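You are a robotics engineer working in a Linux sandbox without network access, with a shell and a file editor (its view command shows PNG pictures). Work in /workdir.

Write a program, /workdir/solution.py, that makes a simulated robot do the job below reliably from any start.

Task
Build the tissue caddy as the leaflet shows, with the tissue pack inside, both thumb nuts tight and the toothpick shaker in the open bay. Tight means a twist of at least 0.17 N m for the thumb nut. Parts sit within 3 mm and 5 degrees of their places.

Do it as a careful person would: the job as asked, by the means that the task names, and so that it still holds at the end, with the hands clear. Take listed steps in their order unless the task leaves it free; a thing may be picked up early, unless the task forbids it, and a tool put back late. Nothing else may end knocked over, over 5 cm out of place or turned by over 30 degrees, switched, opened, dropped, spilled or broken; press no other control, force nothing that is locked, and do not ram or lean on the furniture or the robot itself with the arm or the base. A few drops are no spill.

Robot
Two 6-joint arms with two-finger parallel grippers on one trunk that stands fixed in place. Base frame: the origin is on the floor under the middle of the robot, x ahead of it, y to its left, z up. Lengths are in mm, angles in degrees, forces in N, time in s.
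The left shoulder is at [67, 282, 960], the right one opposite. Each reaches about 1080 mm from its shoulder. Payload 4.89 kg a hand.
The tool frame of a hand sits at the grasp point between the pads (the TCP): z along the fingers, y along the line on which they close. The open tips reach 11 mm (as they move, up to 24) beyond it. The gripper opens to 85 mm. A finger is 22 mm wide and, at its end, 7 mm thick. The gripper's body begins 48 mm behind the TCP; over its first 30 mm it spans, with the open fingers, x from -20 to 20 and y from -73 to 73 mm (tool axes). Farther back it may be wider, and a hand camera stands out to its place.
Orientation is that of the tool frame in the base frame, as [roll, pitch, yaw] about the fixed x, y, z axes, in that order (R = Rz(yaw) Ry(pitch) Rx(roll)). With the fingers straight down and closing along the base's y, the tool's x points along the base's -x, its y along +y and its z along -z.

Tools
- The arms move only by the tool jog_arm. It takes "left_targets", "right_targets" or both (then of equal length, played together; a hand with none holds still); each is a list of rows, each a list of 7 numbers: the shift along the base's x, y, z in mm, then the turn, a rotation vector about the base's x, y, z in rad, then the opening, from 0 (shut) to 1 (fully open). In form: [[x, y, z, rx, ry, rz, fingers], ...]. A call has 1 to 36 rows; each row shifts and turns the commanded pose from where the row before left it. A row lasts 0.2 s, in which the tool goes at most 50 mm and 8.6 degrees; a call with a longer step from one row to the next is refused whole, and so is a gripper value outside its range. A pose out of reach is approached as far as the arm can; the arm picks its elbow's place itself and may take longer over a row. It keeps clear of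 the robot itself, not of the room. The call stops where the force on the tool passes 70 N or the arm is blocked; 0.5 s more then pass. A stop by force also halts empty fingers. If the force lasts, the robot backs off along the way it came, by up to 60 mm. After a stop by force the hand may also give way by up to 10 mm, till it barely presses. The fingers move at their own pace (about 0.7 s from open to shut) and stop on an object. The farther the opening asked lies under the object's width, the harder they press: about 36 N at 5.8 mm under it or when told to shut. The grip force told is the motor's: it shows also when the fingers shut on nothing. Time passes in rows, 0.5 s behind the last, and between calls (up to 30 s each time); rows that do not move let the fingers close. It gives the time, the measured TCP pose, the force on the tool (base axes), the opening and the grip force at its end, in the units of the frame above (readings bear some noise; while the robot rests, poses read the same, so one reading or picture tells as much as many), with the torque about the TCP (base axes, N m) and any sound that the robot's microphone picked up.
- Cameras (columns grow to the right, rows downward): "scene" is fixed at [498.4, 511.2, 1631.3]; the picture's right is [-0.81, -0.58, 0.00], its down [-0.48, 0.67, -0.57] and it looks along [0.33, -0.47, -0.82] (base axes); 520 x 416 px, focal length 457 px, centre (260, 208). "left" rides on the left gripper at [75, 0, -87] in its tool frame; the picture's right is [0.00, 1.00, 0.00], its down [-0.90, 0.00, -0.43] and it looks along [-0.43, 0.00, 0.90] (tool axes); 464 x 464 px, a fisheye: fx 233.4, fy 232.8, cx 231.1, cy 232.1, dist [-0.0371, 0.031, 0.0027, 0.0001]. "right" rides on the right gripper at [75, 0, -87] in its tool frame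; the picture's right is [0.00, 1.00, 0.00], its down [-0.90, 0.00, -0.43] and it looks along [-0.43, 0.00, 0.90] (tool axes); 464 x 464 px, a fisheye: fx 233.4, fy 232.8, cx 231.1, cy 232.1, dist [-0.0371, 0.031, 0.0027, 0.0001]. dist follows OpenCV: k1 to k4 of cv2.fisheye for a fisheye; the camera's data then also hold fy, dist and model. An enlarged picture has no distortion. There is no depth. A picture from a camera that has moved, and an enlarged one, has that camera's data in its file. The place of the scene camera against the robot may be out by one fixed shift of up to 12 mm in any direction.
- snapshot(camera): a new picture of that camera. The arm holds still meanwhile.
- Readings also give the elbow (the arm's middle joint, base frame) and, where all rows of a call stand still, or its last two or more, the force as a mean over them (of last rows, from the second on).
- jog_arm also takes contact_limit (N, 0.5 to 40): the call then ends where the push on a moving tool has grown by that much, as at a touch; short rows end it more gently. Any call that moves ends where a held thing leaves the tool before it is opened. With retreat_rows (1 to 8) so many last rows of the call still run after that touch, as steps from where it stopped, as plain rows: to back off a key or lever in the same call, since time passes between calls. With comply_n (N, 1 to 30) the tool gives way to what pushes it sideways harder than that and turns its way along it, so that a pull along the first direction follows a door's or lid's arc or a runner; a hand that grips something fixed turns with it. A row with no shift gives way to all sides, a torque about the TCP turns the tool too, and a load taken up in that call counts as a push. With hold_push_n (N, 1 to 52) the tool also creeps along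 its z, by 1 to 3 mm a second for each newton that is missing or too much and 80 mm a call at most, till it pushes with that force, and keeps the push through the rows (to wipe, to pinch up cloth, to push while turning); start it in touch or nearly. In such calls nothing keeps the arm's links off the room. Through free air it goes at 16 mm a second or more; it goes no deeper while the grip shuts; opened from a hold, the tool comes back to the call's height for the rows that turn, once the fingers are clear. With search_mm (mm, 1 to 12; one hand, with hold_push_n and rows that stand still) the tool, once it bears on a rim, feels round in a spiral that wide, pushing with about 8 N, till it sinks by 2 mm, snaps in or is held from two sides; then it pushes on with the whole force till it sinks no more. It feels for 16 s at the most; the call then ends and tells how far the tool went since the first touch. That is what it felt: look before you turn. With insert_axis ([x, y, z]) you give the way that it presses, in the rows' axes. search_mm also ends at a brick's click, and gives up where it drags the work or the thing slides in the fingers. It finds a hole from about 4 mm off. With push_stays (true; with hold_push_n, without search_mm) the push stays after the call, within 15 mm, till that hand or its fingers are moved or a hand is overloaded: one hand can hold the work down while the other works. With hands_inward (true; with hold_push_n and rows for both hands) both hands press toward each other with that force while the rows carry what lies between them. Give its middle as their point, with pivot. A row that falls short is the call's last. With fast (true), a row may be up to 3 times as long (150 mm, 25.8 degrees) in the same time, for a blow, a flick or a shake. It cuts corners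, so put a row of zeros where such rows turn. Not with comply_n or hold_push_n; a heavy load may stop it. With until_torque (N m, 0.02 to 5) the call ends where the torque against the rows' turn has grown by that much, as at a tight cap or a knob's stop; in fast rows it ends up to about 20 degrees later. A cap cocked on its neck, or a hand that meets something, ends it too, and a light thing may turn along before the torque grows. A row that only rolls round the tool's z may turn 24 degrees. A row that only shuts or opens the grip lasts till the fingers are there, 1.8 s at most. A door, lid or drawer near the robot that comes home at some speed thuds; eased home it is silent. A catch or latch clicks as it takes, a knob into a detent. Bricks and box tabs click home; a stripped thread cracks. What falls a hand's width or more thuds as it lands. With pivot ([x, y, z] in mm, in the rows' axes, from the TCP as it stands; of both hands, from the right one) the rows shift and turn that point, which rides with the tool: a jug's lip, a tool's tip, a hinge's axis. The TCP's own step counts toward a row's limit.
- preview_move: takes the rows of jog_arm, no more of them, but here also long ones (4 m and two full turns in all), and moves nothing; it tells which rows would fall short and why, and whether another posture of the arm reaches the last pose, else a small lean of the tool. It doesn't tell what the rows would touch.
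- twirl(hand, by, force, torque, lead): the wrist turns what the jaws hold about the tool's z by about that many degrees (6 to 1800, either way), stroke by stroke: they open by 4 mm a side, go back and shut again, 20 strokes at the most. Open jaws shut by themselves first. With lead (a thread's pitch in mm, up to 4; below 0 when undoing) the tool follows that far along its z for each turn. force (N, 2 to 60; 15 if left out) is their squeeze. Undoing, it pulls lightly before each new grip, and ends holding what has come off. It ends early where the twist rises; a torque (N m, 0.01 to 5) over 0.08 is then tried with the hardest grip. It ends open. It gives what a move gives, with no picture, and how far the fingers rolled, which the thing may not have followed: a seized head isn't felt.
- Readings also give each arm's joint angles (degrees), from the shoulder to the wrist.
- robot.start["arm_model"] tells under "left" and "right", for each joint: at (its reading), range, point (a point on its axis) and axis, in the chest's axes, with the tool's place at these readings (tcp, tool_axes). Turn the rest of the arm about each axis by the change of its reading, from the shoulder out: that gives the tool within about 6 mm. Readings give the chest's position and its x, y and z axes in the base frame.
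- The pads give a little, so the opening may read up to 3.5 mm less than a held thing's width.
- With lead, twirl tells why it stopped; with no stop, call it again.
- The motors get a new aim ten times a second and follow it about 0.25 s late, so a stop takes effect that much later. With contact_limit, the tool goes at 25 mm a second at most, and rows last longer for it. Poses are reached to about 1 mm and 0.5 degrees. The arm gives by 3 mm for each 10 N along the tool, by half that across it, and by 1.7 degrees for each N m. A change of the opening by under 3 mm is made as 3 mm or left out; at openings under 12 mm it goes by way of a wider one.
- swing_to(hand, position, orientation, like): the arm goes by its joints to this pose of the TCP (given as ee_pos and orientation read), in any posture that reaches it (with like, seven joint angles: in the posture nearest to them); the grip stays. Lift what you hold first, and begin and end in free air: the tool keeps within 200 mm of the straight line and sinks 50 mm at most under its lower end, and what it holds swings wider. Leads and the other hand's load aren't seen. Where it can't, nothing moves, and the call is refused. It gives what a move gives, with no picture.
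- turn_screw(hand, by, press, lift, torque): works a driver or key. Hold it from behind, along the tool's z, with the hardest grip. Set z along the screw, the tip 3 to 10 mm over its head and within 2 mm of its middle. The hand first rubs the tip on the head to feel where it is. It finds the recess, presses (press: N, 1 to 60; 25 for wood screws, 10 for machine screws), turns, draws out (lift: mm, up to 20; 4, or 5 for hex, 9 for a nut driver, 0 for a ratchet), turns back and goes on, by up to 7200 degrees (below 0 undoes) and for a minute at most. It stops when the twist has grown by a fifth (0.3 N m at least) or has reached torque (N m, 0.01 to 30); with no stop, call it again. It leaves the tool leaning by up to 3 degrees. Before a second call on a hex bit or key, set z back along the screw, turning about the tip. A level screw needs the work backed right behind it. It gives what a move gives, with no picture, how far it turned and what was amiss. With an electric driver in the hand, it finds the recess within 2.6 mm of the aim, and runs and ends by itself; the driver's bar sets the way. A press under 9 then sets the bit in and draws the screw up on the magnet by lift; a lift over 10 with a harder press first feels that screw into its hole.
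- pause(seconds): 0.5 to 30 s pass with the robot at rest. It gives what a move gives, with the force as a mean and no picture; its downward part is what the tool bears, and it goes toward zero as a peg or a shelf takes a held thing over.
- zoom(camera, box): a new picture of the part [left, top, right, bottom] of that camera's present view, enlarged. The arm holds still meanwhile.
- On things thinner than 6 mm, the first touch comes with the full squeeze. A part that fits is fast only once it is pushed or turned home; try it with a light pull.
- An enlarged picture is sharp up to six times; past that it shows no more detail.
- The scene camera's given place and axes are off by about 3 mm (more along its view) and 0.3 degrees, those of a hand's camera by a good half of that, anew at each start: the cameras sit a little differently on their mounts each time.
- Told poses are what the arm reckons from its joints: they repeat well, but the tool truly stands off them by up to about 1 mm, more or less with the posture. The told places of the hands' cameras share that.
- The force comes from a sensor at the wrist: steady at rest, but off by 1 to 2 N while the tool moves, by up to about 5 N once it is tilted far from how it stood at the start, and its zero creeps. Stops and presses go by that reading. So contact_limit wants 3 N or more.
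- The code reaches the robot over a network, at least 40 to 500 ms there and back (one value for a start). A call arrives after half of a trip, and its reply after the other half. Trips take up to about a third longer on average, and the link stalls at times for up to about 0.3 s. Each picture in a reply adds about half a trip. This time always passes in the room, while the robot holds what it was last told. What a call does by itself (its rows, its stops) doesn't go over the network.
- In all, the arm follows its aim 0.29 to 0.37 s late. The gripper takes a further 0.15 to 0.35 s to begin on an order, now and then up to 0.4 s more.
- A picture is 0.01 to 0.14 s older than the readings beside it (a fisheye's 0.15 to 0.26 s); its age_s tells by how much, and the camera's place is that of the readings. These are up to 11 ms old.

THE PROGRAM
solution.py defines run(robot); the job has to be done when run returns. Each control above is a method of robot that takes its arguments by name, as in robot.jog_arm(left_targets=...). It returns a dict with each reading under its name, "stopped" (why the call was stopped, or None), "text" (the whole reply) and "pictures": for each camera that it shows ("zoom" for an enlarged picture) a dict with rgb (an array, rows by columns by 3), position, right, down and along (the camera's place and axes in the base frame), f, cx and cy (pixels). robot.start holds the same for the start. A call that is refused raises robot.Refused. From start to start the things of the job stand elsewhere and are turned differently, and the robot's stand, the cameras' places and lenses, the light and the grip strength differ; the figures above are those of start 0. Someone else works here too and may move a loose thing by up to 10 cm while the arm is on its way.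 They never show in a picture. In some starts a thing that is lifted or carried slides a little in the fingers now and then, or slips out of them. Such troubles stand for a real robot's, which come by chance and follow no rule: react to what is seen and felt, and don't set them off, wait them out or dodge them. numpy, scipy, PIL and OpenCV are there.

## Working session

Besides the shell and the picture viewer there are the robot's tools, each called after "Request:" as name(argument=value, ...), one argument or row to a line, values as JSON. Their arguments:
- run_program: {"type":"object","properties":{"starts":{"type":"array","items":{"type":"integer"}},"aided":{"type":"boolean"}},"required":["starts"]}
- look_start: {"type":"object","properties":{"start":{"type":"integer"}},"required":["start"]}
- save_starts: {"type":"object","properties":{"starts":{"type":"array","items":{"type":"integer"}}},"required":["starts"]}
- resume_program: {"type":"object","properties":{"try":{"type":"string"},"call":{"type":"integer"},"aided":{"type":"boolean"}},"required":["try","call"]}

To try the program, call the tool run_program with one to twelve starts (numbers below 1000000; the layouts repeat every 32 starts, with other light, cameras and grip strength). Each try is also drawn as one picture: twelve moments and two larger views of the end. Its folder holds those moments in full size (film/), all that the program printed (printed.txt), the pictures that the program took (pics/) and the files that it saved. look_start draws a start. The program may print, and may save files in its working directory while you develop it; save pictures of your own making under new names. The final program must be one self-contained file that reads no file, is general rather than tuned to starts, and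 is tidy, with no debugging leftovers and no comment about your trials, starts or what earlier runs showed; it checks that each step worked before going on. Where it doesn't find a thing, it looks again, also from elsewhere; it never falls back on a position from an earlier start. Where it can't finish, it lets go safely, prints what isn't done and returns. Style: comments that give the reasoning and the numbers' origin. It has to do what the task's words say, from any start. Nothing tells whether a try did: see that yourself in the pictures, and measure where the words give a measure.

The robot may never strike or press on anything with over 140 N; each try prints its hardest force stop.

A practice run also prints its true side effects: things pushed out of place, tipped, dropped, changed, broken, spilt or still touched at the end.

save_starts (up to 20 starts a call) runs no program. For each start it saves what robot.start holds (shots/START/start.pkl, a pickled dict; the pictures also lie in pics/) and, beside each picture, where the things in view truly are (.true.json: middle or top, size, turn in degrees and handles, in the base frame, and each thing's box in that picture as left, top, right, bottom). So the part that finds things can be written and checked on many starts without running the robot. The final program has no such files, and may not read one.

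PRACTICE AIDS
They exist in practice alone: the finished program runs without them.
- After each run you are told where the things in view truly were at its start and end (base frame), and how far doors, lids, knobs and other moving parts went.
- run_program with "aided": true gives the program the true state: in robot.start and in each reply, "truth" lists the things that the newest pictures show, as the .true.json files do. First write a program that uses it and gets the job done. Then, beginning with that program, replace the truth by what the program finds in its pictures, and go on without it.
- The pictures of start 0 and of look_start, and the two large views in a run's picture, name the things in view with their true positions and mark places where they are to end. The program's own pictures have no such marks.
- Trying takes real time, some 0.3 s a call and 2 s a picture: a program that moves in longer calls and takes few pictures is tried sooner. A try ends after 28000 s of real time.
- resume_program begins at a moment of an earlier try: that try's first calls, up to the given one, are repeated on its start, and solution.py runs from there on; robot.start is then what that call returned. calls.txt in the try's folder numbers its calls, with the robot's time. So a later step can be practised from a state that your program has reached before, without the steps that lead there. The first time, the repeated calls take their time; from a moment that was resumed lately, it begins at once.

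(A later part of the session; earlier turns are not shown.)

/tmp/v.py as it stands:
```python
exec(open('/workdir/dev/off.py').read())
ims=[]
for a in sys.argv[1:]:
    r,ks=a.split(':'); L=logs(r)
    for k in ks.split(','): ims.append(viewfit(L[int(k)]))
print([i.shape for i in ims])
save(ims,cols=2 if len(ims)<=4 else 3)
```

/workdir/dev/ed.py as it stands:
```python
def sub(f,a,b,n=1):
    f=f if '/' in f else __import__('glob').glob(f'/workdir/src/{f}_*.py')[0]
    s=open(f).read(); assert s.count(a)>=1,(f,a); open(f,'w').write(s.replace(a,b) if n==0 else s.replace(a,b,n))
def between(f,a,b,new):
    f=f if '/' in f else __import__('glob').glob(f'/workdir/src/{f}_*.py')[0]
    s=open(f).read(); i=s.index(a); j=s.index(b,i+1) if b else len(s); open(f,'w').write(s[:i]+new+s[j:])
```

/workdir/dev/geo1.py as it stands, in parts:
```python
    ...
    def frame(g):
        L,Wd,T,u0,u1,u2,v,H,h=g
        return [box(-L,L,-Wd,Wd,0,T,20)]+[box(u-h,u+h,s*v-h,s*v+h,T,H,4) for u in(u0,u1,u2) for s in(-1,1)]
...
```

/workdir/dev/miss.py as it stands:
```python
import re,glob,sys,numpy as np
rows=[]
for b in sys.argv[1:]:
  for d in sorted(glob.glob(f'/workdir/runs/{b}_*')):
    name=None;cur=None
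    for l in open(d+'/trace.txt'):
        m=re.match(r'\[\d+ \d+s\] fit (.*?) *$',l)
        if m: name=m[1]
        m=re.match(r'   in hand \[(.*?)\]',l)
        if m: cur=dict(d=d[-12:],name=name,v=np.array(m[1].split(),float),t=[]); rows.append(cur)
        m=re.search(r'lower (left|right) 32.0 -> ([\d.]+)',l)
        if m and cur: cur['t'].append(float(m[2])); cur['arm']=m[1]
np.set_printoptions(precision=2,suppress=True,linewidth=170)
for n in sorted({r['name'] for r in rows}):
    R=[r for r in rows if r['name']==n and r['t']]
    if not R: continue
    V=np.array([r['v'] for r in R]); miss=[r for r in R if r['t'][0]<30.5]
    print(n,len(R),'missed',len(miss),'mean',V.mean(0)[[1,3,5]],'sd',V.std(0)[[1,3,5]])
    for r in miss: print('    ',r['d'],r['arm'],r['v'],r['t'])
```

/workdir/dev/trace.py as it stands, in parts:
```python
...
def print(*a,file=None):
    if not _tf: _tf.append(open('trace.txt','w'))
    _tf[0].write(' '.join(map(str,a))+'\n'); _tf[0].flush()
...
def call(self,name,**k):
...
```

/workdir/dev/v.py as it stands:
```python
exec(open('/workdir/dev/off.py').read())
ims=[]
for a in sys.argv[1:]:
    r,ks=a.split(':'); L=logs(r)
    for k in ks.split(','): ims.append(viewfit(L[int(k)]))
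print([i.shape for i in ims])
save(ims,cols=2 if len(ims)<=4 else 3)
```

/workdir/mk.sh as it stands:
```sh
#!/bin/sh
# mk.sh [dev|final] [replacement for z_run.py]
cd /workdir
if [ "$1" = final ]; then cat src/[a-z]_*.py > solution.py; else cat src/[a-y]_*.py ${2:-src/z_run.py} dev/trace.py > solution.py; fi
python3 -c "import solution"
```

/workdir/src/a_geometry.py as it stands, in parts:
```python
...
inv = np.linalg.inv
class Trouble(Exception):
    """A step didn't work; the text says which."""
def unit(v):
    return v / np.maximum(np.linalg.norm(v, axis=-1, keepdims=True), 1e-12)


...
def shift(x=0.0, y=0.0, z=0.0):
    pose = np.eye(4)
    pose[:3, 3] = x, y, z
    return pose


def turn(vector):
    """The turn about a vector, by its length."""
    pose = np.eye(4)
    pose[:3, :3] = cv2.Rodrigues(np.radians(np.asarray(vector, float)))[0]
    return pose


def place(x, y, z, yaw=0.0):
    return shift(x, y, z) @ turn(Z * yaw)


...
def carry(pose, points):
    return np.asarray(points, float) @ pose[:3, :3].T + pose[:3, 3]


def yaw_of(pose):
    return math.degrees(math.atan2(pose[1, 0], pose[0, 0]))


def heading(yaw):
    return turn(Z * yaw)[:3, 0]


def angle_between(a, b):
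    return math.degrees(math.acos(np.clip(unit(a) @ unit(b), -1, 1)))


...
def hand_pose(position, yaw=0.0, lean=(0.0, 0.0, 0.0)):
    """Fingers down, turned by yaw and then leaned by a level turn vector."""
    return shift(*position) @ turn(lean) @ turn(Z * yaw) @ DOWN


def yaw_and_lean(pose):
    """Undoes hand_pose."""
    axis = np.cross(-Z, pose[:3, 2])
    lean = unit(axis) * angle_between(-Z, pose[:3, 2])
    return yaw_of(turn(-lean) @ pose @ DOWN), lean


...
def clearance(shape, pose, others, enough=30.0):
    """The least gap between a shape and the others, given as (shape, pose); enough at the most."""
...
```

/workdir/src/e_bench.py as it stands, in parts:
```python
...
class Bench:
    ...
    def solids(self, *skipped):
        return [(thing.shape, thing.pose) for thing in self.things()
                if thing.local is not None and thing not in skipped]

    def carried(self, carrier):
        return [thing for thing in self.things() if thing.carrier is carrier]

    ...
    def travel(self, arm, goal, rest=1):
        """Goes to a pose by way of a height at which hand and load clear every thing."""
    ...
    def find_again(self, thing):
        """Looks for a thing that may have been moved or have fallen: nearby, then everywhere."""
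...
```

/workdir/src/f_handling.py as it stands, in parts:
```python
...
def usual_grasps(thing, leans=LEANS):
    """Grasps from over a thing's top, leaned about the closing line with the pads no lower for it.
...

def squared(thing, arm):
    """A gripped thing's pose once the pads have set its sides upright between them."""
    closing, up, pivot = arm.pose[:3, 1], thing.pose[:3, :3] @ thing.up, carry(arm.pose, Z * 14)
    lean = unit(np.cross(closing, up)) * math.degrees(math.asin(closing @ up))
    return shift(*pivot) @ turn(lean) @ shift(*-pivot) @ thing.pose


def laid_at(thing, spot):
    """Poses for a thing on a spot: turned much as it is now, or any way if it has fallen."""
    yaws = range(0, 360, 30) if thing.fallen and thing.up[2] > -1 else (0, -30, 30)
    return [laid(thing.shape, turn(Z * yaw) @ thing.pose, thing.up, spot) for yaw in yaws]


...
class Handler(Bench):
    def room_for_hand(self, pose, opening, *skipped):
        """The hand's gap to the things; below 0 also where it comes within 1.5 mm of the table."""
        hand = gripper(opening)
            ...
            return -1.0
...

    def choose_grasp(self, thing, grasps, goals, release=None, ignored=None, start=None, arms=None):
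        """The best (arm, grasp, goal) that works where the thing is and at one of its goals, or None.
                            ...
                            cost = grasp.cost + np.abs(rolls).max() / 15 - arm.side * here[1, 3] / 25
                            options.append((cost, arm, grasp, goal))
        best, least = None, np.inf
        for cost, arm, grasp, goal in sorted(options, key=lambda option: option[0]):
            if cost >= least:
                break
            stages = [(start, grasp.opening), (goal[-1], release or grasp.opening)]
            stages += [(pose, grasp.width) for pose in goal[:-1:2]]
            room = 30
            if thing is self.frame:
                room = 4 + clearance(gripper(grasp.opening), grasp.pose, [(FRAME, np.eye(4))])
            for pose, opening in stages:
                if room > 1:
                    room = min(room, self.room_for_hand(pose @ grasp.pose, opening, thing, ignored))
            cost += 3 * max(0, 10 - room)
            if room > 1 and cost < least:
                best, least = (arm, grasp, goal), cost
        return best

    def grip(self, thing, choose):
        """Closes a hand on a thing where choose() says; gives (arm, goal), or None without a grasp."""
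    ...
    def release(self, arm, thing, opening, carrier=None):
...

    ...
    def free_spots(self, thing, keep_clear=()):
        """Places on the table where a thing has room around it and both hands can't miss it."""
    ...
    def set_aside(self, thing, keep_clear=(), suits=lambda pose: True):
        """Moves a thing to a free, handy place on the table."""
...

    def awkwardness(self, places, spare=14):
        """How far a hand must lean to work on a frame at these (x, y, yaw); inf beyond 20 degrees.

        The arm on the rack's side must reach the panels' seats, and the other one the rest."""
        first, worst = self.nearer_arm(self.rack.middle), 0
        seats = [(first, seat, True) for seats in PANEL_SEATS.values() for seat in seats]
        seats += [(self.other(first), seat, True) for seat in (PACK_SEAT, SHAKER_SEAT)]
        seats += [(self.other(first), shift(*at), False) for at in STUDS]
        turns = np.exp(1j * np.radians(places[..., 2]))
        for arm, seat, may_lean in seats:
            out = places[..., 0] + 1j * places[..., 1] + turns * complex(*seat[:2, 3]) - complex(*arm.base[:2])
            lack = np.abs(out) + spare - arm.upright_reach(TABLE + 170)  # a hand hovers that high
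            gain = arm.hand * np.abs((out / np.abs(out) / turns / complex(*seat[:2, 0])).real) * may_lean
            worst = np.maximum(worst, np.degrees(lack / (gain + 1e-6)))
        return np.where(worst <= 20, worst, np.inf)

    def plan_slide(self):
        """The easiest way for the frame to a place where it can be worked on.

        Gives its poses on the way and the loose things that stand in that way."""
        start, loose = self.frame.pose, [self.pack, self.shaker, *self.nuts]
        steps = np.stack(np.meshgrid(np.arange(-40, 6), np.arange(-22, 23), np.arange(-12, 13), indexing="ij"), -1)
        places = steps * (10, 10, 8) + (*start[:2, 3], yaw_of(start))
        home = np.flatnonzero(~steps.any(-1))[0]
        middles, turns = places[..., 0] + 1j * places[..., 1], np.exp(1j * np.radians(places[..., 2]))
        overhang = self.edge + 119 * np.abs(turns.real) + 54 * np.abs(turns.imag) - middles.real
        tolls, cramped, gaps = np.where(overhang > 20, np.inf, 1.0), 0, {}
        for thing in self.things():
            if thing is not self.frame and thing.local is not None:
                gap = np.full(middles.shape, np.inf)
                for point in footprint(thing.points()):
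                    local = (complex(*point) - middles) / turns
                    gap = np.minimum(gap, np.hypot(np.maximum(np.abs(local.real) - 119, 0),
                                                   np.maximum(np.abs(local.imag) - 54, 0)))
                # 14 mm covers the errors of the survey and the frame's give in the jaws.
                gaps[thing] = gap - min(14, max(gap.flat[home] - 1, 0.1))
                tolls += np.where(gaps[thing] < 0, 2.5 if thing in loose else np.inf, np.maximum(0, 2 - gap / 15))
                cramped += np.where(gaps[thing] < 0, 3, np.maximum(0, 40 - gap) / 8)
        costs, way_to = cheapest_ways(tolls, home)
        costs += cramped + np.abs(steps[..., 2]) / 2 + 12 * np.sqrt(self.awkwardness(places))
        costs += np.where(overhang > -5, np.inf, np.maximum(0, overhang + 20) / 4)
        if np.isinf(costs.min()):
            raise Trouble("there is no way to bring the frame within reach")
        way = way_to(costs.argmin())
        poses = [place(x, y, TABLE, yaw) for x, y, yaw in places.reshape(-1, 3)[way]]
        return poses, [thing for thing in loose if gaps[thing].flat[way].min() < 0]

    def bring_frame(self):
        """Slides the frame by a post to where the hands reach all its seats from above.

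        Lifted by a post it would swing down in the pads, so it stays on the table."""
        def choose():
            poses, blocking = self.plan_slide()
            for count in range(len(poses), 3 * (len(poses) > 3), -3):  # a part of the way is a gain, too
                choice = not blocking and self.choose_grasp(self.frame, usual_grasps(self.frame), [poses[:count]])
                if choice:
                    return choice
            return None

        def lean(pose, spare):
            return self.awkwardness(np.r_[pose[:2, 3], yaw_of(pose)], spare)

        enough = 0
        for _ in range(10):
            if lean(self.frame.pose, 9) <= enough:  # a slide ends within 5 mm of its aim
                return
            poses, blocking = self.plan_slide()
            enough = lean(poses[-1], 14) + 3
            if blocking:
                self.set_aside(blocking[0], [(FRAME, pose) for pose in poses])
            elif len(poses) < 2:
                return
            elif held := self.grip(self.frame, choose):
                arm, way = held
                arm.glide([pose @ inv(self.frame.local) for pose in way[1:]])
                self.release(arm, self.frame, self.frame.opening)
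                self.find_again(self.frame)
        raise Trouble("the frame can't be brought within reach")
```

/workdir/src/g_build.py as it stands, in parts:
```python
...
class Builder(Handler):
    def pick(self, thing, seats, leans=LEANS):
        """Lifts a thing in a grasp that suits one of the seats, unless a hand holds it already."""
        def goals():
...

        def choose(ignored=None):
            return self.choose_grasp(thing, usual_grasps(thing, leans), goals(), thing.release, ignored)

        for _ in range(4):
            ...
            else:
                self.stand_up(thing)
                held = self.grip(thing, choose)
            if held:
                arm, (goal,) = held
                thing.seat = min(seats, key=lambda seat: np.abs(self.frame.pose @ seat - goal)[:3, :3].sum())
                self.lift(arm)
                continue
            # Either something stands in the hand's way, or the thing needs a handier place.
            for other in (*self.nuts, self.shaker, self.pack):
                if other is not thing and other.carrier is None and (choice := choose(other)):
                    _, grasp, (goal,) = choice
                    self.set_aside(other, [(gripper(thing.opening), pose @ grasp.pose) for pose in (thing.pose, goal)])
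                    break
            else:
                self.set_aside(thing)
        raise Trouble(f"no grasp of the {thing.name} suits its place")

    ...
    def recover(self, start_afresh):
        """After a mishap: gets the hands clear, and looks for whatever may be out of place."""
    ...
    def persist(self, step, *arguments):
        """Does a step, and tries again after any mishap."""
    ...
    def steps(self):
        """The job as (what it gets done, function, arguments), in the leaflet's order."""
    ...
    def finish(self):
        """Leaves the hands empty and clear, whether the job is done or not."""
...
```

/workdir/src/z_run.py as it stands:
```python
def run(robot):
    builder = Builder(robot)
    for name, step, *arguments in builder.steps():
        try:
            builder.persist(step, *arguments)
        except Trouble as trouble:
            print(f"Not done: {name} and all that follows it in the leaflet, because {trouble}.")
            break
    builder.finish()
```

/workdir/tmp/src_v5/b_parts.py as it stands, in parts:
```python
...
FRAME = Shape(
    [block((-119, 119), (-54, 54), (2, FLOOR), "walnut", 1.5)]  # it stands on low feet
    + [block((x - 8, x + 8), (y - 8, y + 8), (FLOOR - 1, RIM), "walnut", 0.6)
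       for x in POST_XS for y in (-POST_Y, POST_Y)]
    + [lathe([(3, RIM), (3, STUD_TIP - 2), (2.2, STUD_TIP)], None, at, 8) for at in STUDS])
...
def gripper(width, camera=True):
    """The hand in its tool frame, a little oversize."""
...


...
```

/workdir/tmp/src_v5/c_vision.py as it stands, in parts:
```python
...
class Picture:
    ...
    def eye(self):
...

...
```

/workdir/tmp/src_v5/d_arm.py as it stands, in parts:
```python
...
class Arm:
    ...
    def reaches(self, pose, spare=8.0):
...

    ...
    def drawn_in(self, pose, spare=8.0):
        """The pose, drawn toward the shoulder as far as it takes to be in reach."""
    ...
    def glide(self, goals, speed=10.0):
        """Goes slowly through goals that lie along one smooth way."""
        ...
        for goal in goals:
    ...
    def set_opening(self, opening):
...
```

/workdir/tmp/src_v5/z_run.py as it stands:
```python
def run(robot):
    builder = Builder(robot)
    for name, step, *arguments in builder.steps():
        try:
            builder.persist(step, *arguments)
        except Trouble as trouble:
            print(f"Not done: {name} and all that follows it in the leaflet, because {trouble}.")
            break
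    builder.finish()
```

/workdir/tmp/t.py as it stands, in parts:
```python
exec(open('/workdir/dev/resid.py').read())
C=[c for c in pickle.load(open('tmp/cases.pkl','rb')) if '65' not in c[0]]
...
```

```bash
cd /workdir && cat > tmp/e.py <<'EOF'
import sys; sys.path.insert(0,'/workdir/dev')
from ed import *
between('f','def squared(','def laid_at','''def squared(thing, arm):
    """A gripped thing's pose once the pads have turned its sides flat against them."""
    closing, pivot = arm.pose[:3, 1], carry(arm.pose, Z * 14)
    side = closing @ thing.pose[:3, :3] * [1, 1, 0] if thing.round else arm.grasp.pose[:3, 1]
    side = thing.pose[:3, :3] @ side
    return shift(*pivot) @ turn(unit(np.cross(side, closing)) * angle_between(side, closing)) @ shift(*-pivot) @ thing.pose


''')
between('f','''            room = 30
''','''            cost += 3 * max(0, 10 - room)''','''            room, contents = 30, self.carried(thing)
            if thing is self.frame:
                own = [(thing.shape, np.eye(4))] + [(part.shape, part.local) for part in contents]
                room = 4 + clearance(gripper(grasp.opening), grasp.pose, own)
            for pose, opening in stages:
                if room > 1:
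                    room = min(room, self.room_for_hand(pose @ grasp.pose, opening, thing, ignored, *contents))
''')
sub('f','''        start, loose = self.frame.pose, [self.pack, self.shaker, *self.nuts]
''','''        start, loose = self.frame.pose, [self.pack, self.shaker, *self.nuts]
''')
sub('f','''            if thing is not self.frame and thing.local is not None:
                gap''','''            if self.frame not in (thing, thing.carrier) and thing.local is not None:
                gap''')
sub('f','''for thing in loose if gaps[thing].flat[way].min() < 0]''','''for thing in loose if thing in gaps and gaps[thing].flat[way].min() < 0]''')
between('f','''        """Slides the frame by a post''','''        def lean(''','''        """Slides the frame to where the hands reach all its seats from above.

        It is held by a post, or by a panel once those are in. Lifted so, it would swing down in
        the pads, so it stays on the table."""
        def choose():
            poses, blocking = self.plan_slide()
            grasps = usual_grasps(self.frame) + [
                dataclasses.replace(grasp, pose=panel.local @ grasp.pose)
                for panel in self.panels if panel.carrier is self.frame for grasp in usual_grasps(panel)]
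            for count in range(len(poses), 3 * (len(poses) > 3), -3):  # a part of the way is a gain, too
                if choice := not blocking and self.choose_grasp(self.frame, grasps, [poses[:count]]):
                    return choice
            return None

''')
between('f','''        def lean(pose, spare)''','''            if blocking:''','''        enough = 0
        for _ in range(10):
            if self.awkwardness(level_place(self.frame.pose), 11) <= enough:  # a slide ends within 5 mm of its aim
                return
            poses, blocking = self.plan_slide()
            enough = self.awkwardness(level_place(poses[-1])) + 3
''')
sub('f','def awkwardness(self, places, spare=14)','def awkwardness(self, places, spare=16)')
sub('f','(*start[:2, 3], yaw_of(start))','level_place(start)')
sub('f','self.release(arm, self.frame, self.frame.opening)','self.release(arm, self.frame, arm.grasp.opening)')
sub('a','''def heading(''','''def level_place(pose):
    return np.r_[pose[:2, 3], yaw_of(pose)]


def heading(''')
sub('g','''        def choose(ignored=None):
            return self.choose_grasp(thing, usual_grasps(thing, leans), goals(), thing.release, ignored)
''','''        def choose(ignored=None, start=None):
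            return self.choose_grasp(thing, usual_grasps(thing, leans), goals(), thing.release, ignored, start)
''')
between('g','''            # Either something stands''','''        raise Trouble(f"no grasp''','''            # The frame is too far off, something stands in the hand's way, or the thing needs a handier place.
            if not any(arm.reaches(shift(z=70) @ goal @ grasp.pose)
                       for arm in self.arms for (goal,) in goals() for grasp in usual_grasps(thing, leans)):
                self.bring_frame()
                continue
            for other in (*self.nuts, self.shaker, self.pack):
                if other is not thing and other.carrier is None and (choice := choose(other)):
                    _, grasp, (goal,) = choice
                    self.set_aside(other, [(gripper(thing.opening), pose @ grasp.pose) for pose in (thing.pose, goal)])
                    break
            else:
                self.set_aside(thing, suits=lambda pose: choose(start=pose))
''')
EOF
python3 tmp/e.py; cat > dev/z_mix.py <<'EOF'
def run(robot):
    builder = Builder(robot)
    rng=np.random.default_rng(int(robot.start['left_ee_pos'][0]*10))
    moved=False
    for name, step, *arguments in builder.steps():
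        if step==builder.fit and arguments[0] is builder.pack:
            p=builder.pack
            try:
                arm=builder.pick(p,arguments[1])
                spots=[s for s in builder.free_spots(p) if s[0]>builder.edge+110] or builder.free_spots(p)
                spot=spots[rng.integers(min(len(spots),10))]
                yaw=yaw_and_lean(arm.pose)[0]
                for s in rng.permutation([60,-60]):
                    g=arm.drawn_in(hand_pose(spot+Z*120,yaw,heading(yaw)*s))
                    if arm.reaches(g,2): break
                builder.travel(arm,g)
                arm.set_opening(85); arm.link.call('pause',seconds=1); print('INJECTED drop',p.name,spot)
                builder.recover(False)
            except Trouble as t: print('setup failed',t)
        if step==builder.fit and arguments[0] is builder.lid:
            try:
                grasps=[dataclasses.replace(g,pose=p.local@g.pose) for p in builder.panels for g in usual_grasps(p)]
                f=builder.frame
                for d in (90,70,50,30):
                    way=[shift(x)@f.pose for x in range(0,d+1,10)]
                    if all(clearance(FRAME,w,builder.solids(f,*builder.carried(f)))>10 for w in way) and builder.choose_grasp(f,grasps,[way]): break
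                arm,way=builder.grip(f,lambda:builder.choose_grasp(f,grasps,[way]))
                arm.glide([pose@inv(f.local) for pose in way[1:]]); builder.release(arm,f,arm.grasp.opening); builder.find_again(f); print('INJECTED move',d)
            except Exception as t: print('setup failed',t)
        try:
            builder.persist(step, *arguments)
        except Trouble as trouble:
            print(f"Not done: {name} and all that follows it in the leaflet, because {trouble}.")
            break
    builder.finish()
EOF
./mk.sh dev dev/z_mix.py
```

```text
(no output)
```

Request:
run_program(
  starts=[109,110,98,100,101],
  aided=true,
)

```text
start 109: the program ran to its end; ended at 852 s after 416 calls; force stops 0; side effects: none; picture: runs/030_start109/film.png
truly, at the start (base frame, mm): caddy frame middle [794.0, -21.0, 787.0], turned 169.0 degrees; cross panel middle [869.0, 139.0, 779.0], turned 31.0 degrees; cross panel middle [820.0, 222.0, 779.0], turned 31.0 degrees; cross panel middle [787.0, 277.0, 779.0], turned 31.0 degrees; long panel middle [771.0, 304.0, 779.0], turned 31.0 degrees; long panel middle [836.0, 194.0, 779.0], turned 31.0 degrees; short panel middle [853.0, 167.0, 779.0], turned 31.0 degrees; short panel middle [804.0, 249.0, 779.0], turned 31.0 degrees; tissue pack middle [775.0, -208.0, 765.0], turned 88.0 degrees; slotted lid middle [948.0, -342.0, 756.0], turned -74.0 degrees; toothpick shaker middle [984.0, 41.0, 783.0], turned -151.0 degrees; thumb nut middle [924.0, -154.0, 747.0], turned 160.0 degrees; thumb nut middle [669.0, -287.0, 747.0], turned 169.0 degrees; panel stand middle [820.0, 222.0, 753.0], turned -59.0 degrees
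truly, at the end (base frame, mm): caddy frame middle [750.0, -39.0, 787.0], turned -146.0 degrees; cross panel middle [713.0, -65.0, 787.0], turned -56.0 degrees; cross panel middle [837.0, 20.0, 787.0], turned -56.0 degrees; cross panel middle [663.0, -98.0, 787.0], turned -56.0 degrees; long panel middle [771.0, 304.0, 779.0], turned 31.0 degrees; long panel middle [837.0, 194.0, 779.0], turned 31.0 degrees; short panel middle [853.0, 166.0, 779.0], turned 31.0 degrees; short panel middle [804.0, 249.0, 779.0], turned 31.0 degrees; tissue pack middle [746.0, -426.0, 801.0], turned -16.0 degrees; slotted lid middle [948.0, -342.0, 756.0], turned -74.0 degrees; toothpick shaker middle [984.0, 41.0, 783.0], turned -151.0 degrees; thumb nut middle [924.0, -154.0, 747.0], turned 160.0 degrees; thumb nut middle [669.0, -287.0, 747.0], turned 169.0 degrees; panel stand middle [820.0, 221.0, 753.0], turned -59.0 degrees

start 110: the program ran to its end; ended at 1318 s after 519 calls; force stops 0; side effects: none; picture: runs/030_start110/film.png
truly, at the start (base frame, mm): caddy frame middle [882.0, -8.0, 787.0], turned -85.0 degrees; cross panel middle [849.0, 169.0, 779.0], turned 1.0 degrees; cross panel middle [848.0, 265.0, 779.0], turned 1.0 degrees; cross panel middle [847.0, 329.0, 779.0], turned 1.0 degrees; long panel middle [847.0, 361.0, 779.0], turned 1.0 degrees; long panel middle [848.0, 233.0, 779.0], turned 1.0 degrees; short panel middle [849.0, 201.0, 779.0], turned 1.0 degrees; short panel middle [848.0, 297.0, 779.0], turned 1.0 degrees; tissue pack middle [726.0, -265.0, 765.0], turned 165.0 degrees; slotted lid middle [899.0, -282.0, 756.0], turned -76.0 degrees; toothpick shaker middle [718.0, -43.0, 783.0], turned -10.0 degrees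; thumb nut middle [736.0, 166.0, 747.0], turned 168.0 degrees; thumb nut middle [683.0, 17.0, 747.0], turned -23.0 degrees; panel stand middle [848.0, 265.0, 753.0], turned -89.0 degrees; lid rest middle [899.0, -282.0, 746.0], turned -76.0 degrees
truly, at the end (base frame, mm): caddy frame middle [864.0, -20.0, 787.0], turned -113.0 degrees; cross panel middle [848.0, -62.0, 787.0], turned -23.0 degrees; cross panel middle [904.0, 77.0, 787.0], turned -22.0 degrees; cross panel middle [825.0, -117.0, 787.0], turned -22.0 degrees; long panel middle [839.0, 23.0, 787.0], turned 68.0 degrees; long panel middle [912.0, -8.0, 787.0], turned 68.0 degrees; short panel middle [799.0, -74.0, 787.0], turned -113.0 degrees; short panel middle [872.0, -105.0, 787.0], turned -113.0 degrees; tissue pack middle [874.0, 8.0, 781.0], turned 68.0 degrees; slotted lid middle [875.0, 8.0, 822.0], turned 67.0 degrees; toothpick shaker middle [835.0, -88.0, 799.0], turned 52.0 degrees; thumb nut middle [884.0, -77.0, 833.0], turned -96.0 degrees; thumb nut middle [867.0, 92.0, 833.0], turned 90.0 degrees; panel stand middle [848.0, 265.0, 753.0], turned -89.0 degrees

start 98: the program ran to its end; ended at 1592 s after 609 calls; force stops 0; side effects: none; picture: runs/030_start98/film.png
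truly, at the start (base frame, mm): caddy frame middle [840.0, -125.0, 787.0], turned 2.0 degrees; cross panel middle [866.0, 124.0, 779.0], turned 5.0 degrees; cross panel middle [857.0, 219.0, 779.0], turned 5.0 degrees; cross panel middle [851.0, 283.0, 779.0], turned 5.0 degrees; long panel middle [848.0, 315.0, 779.0], turned 5.0 degrees; long panel middle [860.0, 187.0, 779.0], turned 5.0 degrees; short panel middle [863.0, 156.0, 779.0], turned 5.0 degrees; short panel middle [854.0, 251.0, 779.0], turned 5.0 degrees; tissue pack middle [717.0, -331.0, 765.0], turned 147.0 degrees; slotted lid middle [850.0, -369.0, 756.0], turned -90.0 degrees; toothpick shaker middle [669.0, 266.0, 783.0], turned 66.0 degrees; thumb nut middle [685.0, -93.0, 747.0], turned 150.0 degrees; thumb nut middle [679.0, -149.0, 747.0], turned -26.0 degrees; panel stand middle [857.0, 219.0, 753.0], turned -85.0 degrees; lid rest middle [850.0, -369.0, 746.0], turned -90.0 degrees
truly, at the end (base frame, mm): caddy frame middle [744.0, 19.0, 787.0], turned -6.0 degrees; cross panel middle [788.0, 14.0, 787.0], turned -96.0 degrees; cross panel middle [639.0, 29.0, 787.0], turned -96.0 degrees; cross panel middle [849.0, 8.0, 787.0], turned -96.0 degrees; long panel middle [710.0, -18.0, 787.0], turned -6.0 degrees; long panel middle [717.0, 61.0, 787.0], turned -6.0 degrees; short panel middle [814.0, -28.0, 787.0], turned -6.0 degrees; short panel middle [822.0, 51.0, 787.0], turned -6.0 degrees; tissue pack middle [710.0, 18.0, 781.0], turned 175.0 degrees; slotted lid middle [714.0, 22.0, 822.0], turned -6.0 degrees; toothpick shaker middle [819.0, 11.0, 799.0], turned 60.0 degrees; thumb nut middle [793.0, 54.0, 833.0], turned -105.0 degrees; thumb nut middle [635.0, -11.0,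 833.0], turned 97.0 degrees; lid rest middle [850.0, -369.0, 746.0], turned -90.0 degrees

start 100: the program ran to its end; ended at 1309 s after 479 calls; force stops 0; side effects: none; picture: runs/030_start100/film.png
truly, at the start (base frame, mm): caddy frame middle [910.0, -130.0, 787.0], turned -125.0 degrees; cross panel middle [852.0, 71.0, 779.0], turned -4.0 degrees; cross panel middle [859.0, 167.0, 779.0], turned -4.0 degrees; cross panel middle [864.0, 231.0, 779.0], turned -4.0 degrees; long panel middle [866.0, 263.0, 779.0], turned -4.0 degrees; long panel middle [856.0, 135.0, 779.0], turned -4.0 degrees; short panel middle [854.0, 103.0, 779.0], turned -4.0 degrees; short panel middle [861.0, 199.0, 779.0], turned -4.0 degrees; tissue pack middle [758.0, -360.0, 765.0], turned -21.0 degrees; slotted lid middle [960.0, -388.0, 756.0], turned -61.0 degrees; toothpick shaker middle [706.0, -65.0, 783.0], turned 128.0 degrees; thumb nut middle [704.0, -194.0, 747.0], turned -124.0 degrees; thumb nut middle [1000.0, 29.0, 747.0], turned -177.0 degrees; panel stand middle [859.0, 167.0, 753.0], turned -94.0 degrees
truly, at the end (base frame, mm): caddy frame middle [753.0, -22.0, 787.0], turned -83.0 degrees; cross panel middle [760.0, -66.0, 787.0], turned 7.0 degrees; cross panel middle [741.0, 83.0, 787.0], turned 7.0 degrees; cross panel middle [767.0, -126.0, 787.0], turned 7.0 degrees; long panel middle [710.0, 3.0, 787.0], turned -83.0 degrees; long panel middle [790.0, 12.0, 787.0], turned -83.0 degrees; short panel middle [723.0, -102.0, 787.0], turned -83.0 degrees; short panel middle [802.0, -91.0, 787.0], turned -83.0 degrees; tissue pack middle [751.0, 7.0, 781.0], turned 97.0 degrees; slotted lid middle [750.0, 8.0, 822.0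], turned 97.0 degrees; toothpick shaker middle [762.0, -97.0, 799.0], turned 84.0 degrees; thumb nut middle [701.0, 78.0, 833.0], turned -19.0 degrees; thumb nut middle [798.0, -62.0, 833.0], turned -87.0 degrees

start 101: the program ran to its end; ended at 1060 s after 391 calls; force stops 0; side effects: none; picture: runs/030_start101/film.png
truly, at the start (base frame, mm): caddy frame middle [811.0, -102.0, 787.0], turned -175.0 degrees; cross panel middle [802.0, 86.0, 779.0], turned 9.0 degrees; cross panel middle [787.0, 181.0, 779.0], turned 9.0 degrees; cross panel middle [777.0, 244.0, 779.0], turned 9.0 degrees; long panel middle [772.0, 276.0, 779.0], turned 9.0 degrees; long panel middle [792.0, 149.0, 779.0], turned 9.0 degrees; short panel middle [797.0, 118.0, 779.0], turned 9.0 degrees; short panel middle [782.0, 212.0, 779.0], turned 9.0 degrees; tissue pack middle [733.0, -321.0, 765.0], turned -42.0 degrees; slotted lid middle [892.0, -280.0, 756.0], turned -89.0 degrees; toothpick shaker middle [953.0, 264.0, 783.0], turned 91.0 degrees; thumb nut middle [794.0, 17.0, 747.0], turned 115.0 degrees; thumb nut middle [650.0, -208.0, 747.0], turned -87.0 degrees; panel stand middle [787.0, 181.0, 753.0], turned -81.0 degrees; lid rest middle [892.0, -280.0, 746.0], turned -89.0 degrees; leaflet middle [1060.0, -184.0, 873.0], turned -91.0 degrees
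truly, at the end (base frame, mm): caddy frame middle [726.0, -55.0, 787.0], turned 113.0 degrees; cross panel middle [709.0, -13.0, 787.0], turned 23.0 degrees; cross panel middle [769.0, -151.0, 787.0], turned 23.0 degrees; cross panel middle [686.0, 41.0, 787.0], turned 23.0 degrees; long panel middle [775.0, -67.0, 787.0], turned -67.0 degrees; long panel middle [702.0, -99.0, 787.0], turned -67.0 degrees; short panel middle [734.0, 29.0, 787.0], turned -67.0 degrees; short panel middle [661.0, -3.0, 787.0], turned -67.0 degrees; tissue pack middle [739.0, -82.0, 781.0], turned -67.0 degrees; slotted lid middle [739.0, -82.0, 822.0], turned -67.0 degrees; toothpick shaker middle [698.0, 13.0, 799.0], turned 51.0 degrees; thumb nut middle [672.0, -29.0, 833.0], turned -165.0 degrees; thumb nut middle [805.0, -136.0, 833.0], turned 16.0 degrees; panel stand middle [787.0, 181.0, 753.0], turned -81.0 degrees
```

```bash
cd /workdir && for d in runs/030_*; do echo == $d; grep "trying again\|Not done\|Error\|!! truth [tf]\|INJECTED\|setup\|bring_frame\|set_aside\|tipping" $d/trace.txt | cut -c1-150 | head -24; done; python3 dev/miss.py 030 | grep -v "right \[.* 3[0-9]\.\| -3[0-9]\."
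```

```text
== runs/030_start100
[29 60s] bring_frame 
[29 60s] set_aside shaker 
INJECTED drop tissue pack [ 788.86 -420.    740.  ]
      !! truth tissue pack [ 788. -434.  765.] yaw 5.0 tilt 0 off [  4.05  -1.48 -86.87] 26
trying again: the short panel doesn't go home
INJECTED move 30
[383 959s] set_aside thumb nut
== runs/030_start101
[29 58s] bring_frame 
INJECTED drop tissue pack [ 718.88 -360.    740.  ]
      !! truth tissue pack [ 720. -361.  765.] yaw -43.0 tilt 0 off [ 10.16  10.07 -87.02] -1
INJECTED move 30
== runs/030_start109
[29 64s] bring_frame 
      !! truth frame [747. -36. 787.] yaw -153.0 tilt 0 off [3.86 4.4  0.  ] -1
INJECTED drop tissue pack [ 778.89 -400.    740.  ]
      !! truth tissue pack [ 751. -423.  768.] yaw 77.0 tilt 90 off [ 53.18 -21.39 -84.84] -11
   tipping right (-102.8532803858091, array([-35.98,   8.21,   0.  ])) to (725.98,-418.20,804.00) yaw -107.84 tilt 90.00
   tipping right (-102.90257084531888, array([-35.97,   8.24,   0.  ])) to (724.44,-420.20,804.00) yaw -89.58 tilt 90.00
   tipping right (-102.61261379635239, array([-36.01,   8.06,   0.  ])) to (722.75,-420.12,804.00) yaw -99.34 tilt 90.00
      !! truth tissue pack [ 748. -424.  801.] yaw 71.0 tilt 90 off [ 0.86  1.58 -0.  ] -10
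[192 428s] set_aside tissue pack
      !! truth tissue pack [ 747. -424.  801.] yaw -13.0 tilt 90 off [-0.85  0.46 -0.  ] -20
      !! truth tissue pack [ 747. -425.  801.] yaw -21.0 tilt 90 off [ 0.16  0.1  -0.  ] -18
trying again: the tissue pack can't be gripped
[225 492s] set_aside tissue pack
trying again: the tissue pack can't be gripped
[258 555s] set_aside tissue pack
trying again: the tissue pack can't be gripped
[291 618s] set_aside tissue pack
      !! truth tissue pack [ 746. -425.  801.] yaw -10.0 tilt 90 off [ 0.55  0.74 -0.  ] 11
      !! truth tissue pack [ 746. -426.  801.] yaw -37.0 tilt 90 off [ 0.09 -0.08 -0.  ] -36
trying again: the tissue pack can't be gripped
[324 681s] set_aside tissue pack
      !! truth tissue pack [ 746. -427.  801.] yaw -86.0 tilt 90 off [ 0.32 -0.27 -0.  ] 19
trying again: the tissue pack can't be gripped
[357 745s] set_aside tissue pack
== runs/030_start110
[29 57s] bring_frame 
[29 57s] set_aside shaker 
      !! truth frame [778. -21. 787.] yaw -115.0 tilt 0 off [ 5.84 -0.81  0.  ] 1
INJECTED drop tissue pack [ 738.9 -360.   740. ]
      !! truth tissue pack [ 737. -362.  765.] yaw 168.0 tilt 0 off [  1.62  11.69 -86.19] 4
[182 369s] set_aside tissue pack
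      !! truth tissue pack [ 740. -360.  765.] yaw 139.0 tilt 0 off [1.15 0.   0.  ] 1
   tipping right (-41.3651792755134, array([-24.39, -27.69,   0.  ])) to (758.90,-376.12,804.00) yaw 165.52 tilt 90.00
      !! truth tissue pack [ 739. -358.  801.] yaw -44.0 tilt 90 off [-1.13  1.6   0.  ] -30
   tipping right (-42.78083036044338, array([-25.06, -27.08,   0.  ])) to (739.22,-357.16,743.00) yaw -42.78 tilt 0.00
      !! truth tissue pack [ 738. -358.  765.] yaw -43.0 tilt 180 off [ 0.   -1.01 -0.  ] -0
      !! truth tissue pack [791.   7. 882.] yaw 65.0 tilt 179 off [ 0.71 -0.09  0.  ] 0
      !! truth tissue pack [791.   6. 781.] yaw 65.0 tilt 180 off [ 0.07 -2.5  -0.45] -0
INJECTED move 90
trying again: the lid doesn't go home
trying again: the left arm was stopped: stopped in row 4 (left hand): the held thing left the tool; the commanded pose is now the measured one
      !! truth thumb nut [683.  16. 747.] yaw -39.0 tilt 0 off [  0.05   0.61 -24.7 ] 0
== runs/030_start98
[35 73s] bring_frame 
INJECTED drop tissue pack [ 714.88 -240.    740.  ]
      !! truth tissue pack [ 691. -236.  768.] yaw 167.0 tilt 90 off [-32.88  -7.34 -83.11] 19
   tipping right (-12.630334905098756, array([ -8.07, -36.01,   0.  ])) to (685.15,-260.08,804.00) yaw -9.85 tilt 90.00
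   tipping right (-12.631481044975814, array([ -8.07, -36.01,   0.  ])) to (688.36,-261.20,804.00) yaw 170.43 tilt 90.00
   tipping right (-12.732209175076846, array([ -8.13, -35.99,   0.  ])) to (688.33,-261.39,804.00) yaw 140.20 tilt 90.00
   tipping right (-12.675017448585427, array([ -8.1, -36. ,   0. ])) to (688.43,-261.77,804.00) yaw -35.79 tilt 90.00
trying again: the tissue pack can't be gripped
   tipping right (-13.350050640883698, array([ -8.52, -35.9 ,   0.  ])) to (685.56,-260.61,804.00) yaw 136.96 tilt 90.00
   tipping right (-13.058477669879387, array([ -8.34, -35.95,   0.  ])) to (687.89,-261.70,804.00) yaw 7.77 tilt 90.00
   tipping right (-13.215130522871029, array([ -8.44, -35.92,   0.  ])) to (688.44,-261.27,804.00) yaw 148.19 tilt 90.00
   tipping right (-13.079186091242148, array([ -8.35, -35.94,   0.  ])) to (688.48,-261.50,804.00) yaw -34.77 tilt 90.00
trying again: the tissue pack can't be gripped
   tipping right (-13.452722221217103, array([ -8.58, -35.89,   0.  ])) to (685.32,-260.97,804.00) yaw 163.64 tilt 90.00
   tipping right (-13.182021983084349, array([ -8.41, -35.93,   0.  ])) to (687.74,-261.74,804.00) yaw 152.31 tilt 90.00
   tipping right (-13.158729838163497, array([ -8.4 , -35.93,   0.  ])) to (687.51,-261.73,804.00) yaw -10.34 tilt 90.00
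   tipping right (-13.232745123227653, array([ -8.45, -35.92,   0.  ])) to (687.97,-260.88,804.00) yaw -5.17 tilt 90.00
      !! truth tissue pack [ 693. -237.  801.] yaw -166.0 tilt 90 off [-0.69 -0.46 -0.  ] 19
   tipping right (73.98081406425725, array([-35.47,  10.18,   0.  ])) to (692.93,-235.52,743.00) yaw -106.02 tilt 0.00
      !! truth tissue pack [ 692. -236.  765.] yaw -106.0 tilt 180 off [-0.43 -0.74  0.  ] -0
      !! truth tissue pack [712.  17. 883.] yaw 174.0 tilt 180 off [-0.62 -1.63  0.2 ] -0
      !! truth tissue pack [712.  19. 782.] yaw 174.0 tilt 179 off [ 0.76 -1.3  -0.54] -0
INJECTED move 90
      !! truth tissue pack [796.  17. 781.] yaw 173.0 tilt 180 off [-4.64 -5.42 -0.  ] 1
cross panel 15 missed 0 mean [-0.09 -0.01 -0.  ] sd [0.29 0.02 0.02]
lid 5 missed 5 mean [ 6.38 -0.75 -0.03] sd [31.28  0.8   0.15]
long panel 8 missed 0 mean [-0.06 -0.01 -0.03] sd [0.38 0.04 0.06]
shaker 4 missed 0 mean [ 0.09 -0.67 -7.4 ] sd [ 0.45  1.18 12.97]
short panel 9 missed 0 mean [-0.06 -0.01  0.01] sd [0.48 0.02 0.01]
tissue pack 4 missed 0 mean [0.6  0.04 0.  ] sd [0.3  0.04 0.  ]
```

```bash
cd /workdir && awk '/INJECTED drop/{f=1} f' runs/030_start110/trace.txt | cut -c1-160 | head -62 | grep -v TOUCH
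```

```text
INJECTED drop tissue pack [ 738.9 -360.   740. ]
[169 339s] recover 0.0
[170 341s] find_again frame
      !! truth tissue pack [ 737. -362.  765.] yaw 168.0 tilt 0 off [  1.62  11.69 -86.19] 4
      best walnut273 p[51, 52] 0.86 n376 d [-0.45  2.1   0.13  0.01 -0.   -0.08]
      best walnut273 p[51, 52] 0.04 n18 d [-13.47  10.91   0.07   0.    -0.     7.46]
   found (777.90,-19.34,740.00) yaw -114.62 tilt 0.00
[174 349s] find_again tissue pack
      best blue131 p[53, 54] 0.14 n27 d [-2.75 -8.19 -0.1  -0.   -0.    3.5 ]
      best blue131 p[53, 54] 0.07 n14 d [ -5.77 -28.94  -0.01   0.    -0.     2.93]
      best blue131 p[53, 54] 0.00 n0 d [ 0.  0.  0.  0. -0.  0.]
      best blue131 p[53, 54] 0.59 n118 d [  2.53  14.21 -40.15 -78.13  19.02   3.39]
      best blue131 p[53, 54] 0.07 n14 d [ -5.5  -27.24  -1.81   1.94  -0.84   2.68]
      best blue131 p[53, 54] 0.00 n0 d [ 0.  0.  0.  0. -0.  0.]
   found (735.29,-364.60,790.00) yaw 168.45 tilt 180.00
[178 360s] find_again cross panel
      best pine92 p[55, 56] 0.98 n63 d [-0.19 -0.33  0.69 -0.01  0.   -0.07]
      best pine92 p[55, 56] 0.00 n0 d [ 0.  0.  0.  0.  0. -0.]
      best pine92 p[55, 56] 0.98 n63 d [-0.19 -0.33  0.69 -0.01  0.   -0.07]
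      best pine92 p[55, 56] 0.94 n76 d [ 0.68 -0.42  1.13 -0.03 -0.91 -0.36]
      best pine92 p[55, 56] 0.00 n0 d [ 0.  0.  0.  0.  0. -0.]
      best pine92 p[55, 56] 0.94 n76 d [ 0.67 -0.42  1.13 -0.03 -0.91 -0.36]
   found (733.96,-115.13,756.69) yaw -24.69 tilt 0.01
[182 369s] fit tissue pack 
[182 369s] stand_up tissue pack
[182 369s] set_aside tissue pack
   grasp tissue pack   right [ 735.29 -364.6   776.07] (-11.55391030421423, array([-0., -0.,  0.])) goal (738.85,-360.00,790.00) yaw 138.45 tilt 180.00
      best blue131 p[57] 0.85 n85 d [ 1.46  3.92 -0.64  0.01  0.05 -0.28]
  [187 380s] opening 49.0 right [736.9, -360.4, 776.1] [179.8, 0.0, 167.9] F [0.2, -0.3, 0.1] T [0.03, 0.03, 0.01] w 56.0 18.9
  [190 386s] lower right 29.0 -> 26.5 right [739.8, -360.0, 776.1] [179.9, 0.0, 138.6] F [0.1, 0.0, 0.6] T [-0.01, 0.0, 0.03] w 56.0 19.1
  [191 387s] opening 72.0 right [739.8, -360.0, 776.1] [179.9, 0.0, 138.6] F [0.2, 0.1, 0.1] T [-0.03, 0.0, 0.03] w 72.0 0.1
[193 390s] find_again tissue pack
      !! truth tissue pack [ 740. -360.  765.] yaw 139.0 tilt 0 off [1.15 0.   0.  ] 1
      best blue131 p[58, 59] 0.93 n186 d [ 1.29  0.4  -0.38  0.    0.    0.19]
      best blue131 p[58, 59] 0.93 n186 d [  3.4    1.09  -0.38   0.     0.   -29.52]
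      best blue131 p[58, 59] 0.93 n186 d [ 1.3   0.33 -0.66  0.11 -0.02  0.2 ]
      best blue131 p[58, 59] 0.93 n186 d [  3.43   1.01  -0.66   0.11   0.01 -29.51]
   found (740.13,-359.60,790.00) yaw 138.63 tilt 180.00
   tipping right (-41.3651792755134, array([-24.39, -27.69,   0.  ])) to (758.90,-376.12,804.00) yaw 165.52 tilt 90.00
      best blue131 p[60] 0.99 n99 d [ 1.   -1.78 -1.54  0.01 -0.03 -0.05]
  [202 408s] opening 49.0 right [736.0, -356.3, 773.5] [-179.9, 37.2, 139.0] F [2.2, -0.4, 1.9] T [0.12, 0.32, -0.11] w 57.3 18.1
  [205 416s] lower right 29.0 -> 21.5 right [747.0, -364.8, 813.2] [-179.9, -52.9, 138.5] F [-0.4, 0.1, -2.1] T [0.31, 0.22, 0.07] w 56.0 14.9
  [206 417s] opening 72.0 right [747.0, -364.8, 813.2] [-179.9, -52.9, 138.5] F [-0.2, -0.1, -2.6] T [0.25, 0.2, 0.05] w 72.3 0.2
[208 419s] find_again tissue pack
      !! truth tissue pack [ 739. -358.  801.] yaw -44.0 tilt 90 off [-1.13  1.6   0.  ] -30
      best blue131 p[61, 62] 0.94 n187 d [-1.33  1.98 -0.35 -0.03 -0.03 -1.42]
      best blue131 p[61, 62] 0.36 n73 d [ 23.98 -23.58   0.07   0.    -0.    -5.04]
      best blue131 p[61, 62] 0.95 n191 d [-1.14  1.67 -0.34 -0.67 -0.51 -1.43]
      best blue131 p[61, 62] 0.38 n76 d [ 23.75 -26.75  -0.64   9.12   4.67  -5.86]
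   found (757.57,-374.14,801.00) yaw 135.51 tilt 90.00
   tipping right (-42.78083036044338, array([-25.06, -27.08,   0.  ])) to (739.22,-357.16,743.00) yaw -42.78 tilt 0.00
      best blue131 p[63] 0.81 n81 d [ 0.92 -1.37 -1.11  0.06 -0.03  0.96]
  [217 439s] opening 49.0 right [734.1, -354.8, 810.2] [-180.0, 37.1, 138.4] F [1.9, -0.8, 1.6] T [0.13, 0.31, -0.07] w 56.0 18.6
  [220 446s] lower right 29.0 -> 14.6 right [745.1, -363.8, 784.0] [-179.8, -52.8, 136.9] F [-0.2, 0.2, -1.9] T [0.19, 0.21, 0.06] w 56.0 18.7
  [221 448s] opening 72.0 right [745.1, -363.8, 784.0] [-179.8, -52.8, 136.9] F [-0.2, 0.0, -2.5] T [0.22, 0.2, 0.06] w 72.0 0.1
[223 450s] find_again tissue pack
      best blue131 p[64, 65] 0.97 n194 d [-0.58  0.77 -0.47  0.01 -0.01 -0.13]
      best blue131 p[64, 65] 0.24 n48 d [-5.33  7.32  0.02 -0.01  0.01  0.75]
      best blue131 p[64, 65] 0.97 n194 d [ 0.01  0.67 -1.46  0.37 -1.32 -0.09]
```

```bash
cd /workdir && python3 dev/v.py 030_start110:53,54,61,62,64,65
```

```text
[(464, 464, 3), (464, 464, 3), (464, 464, 3), (464, 464, 3), (464, 464, 3), (464, 464, 3)]
```

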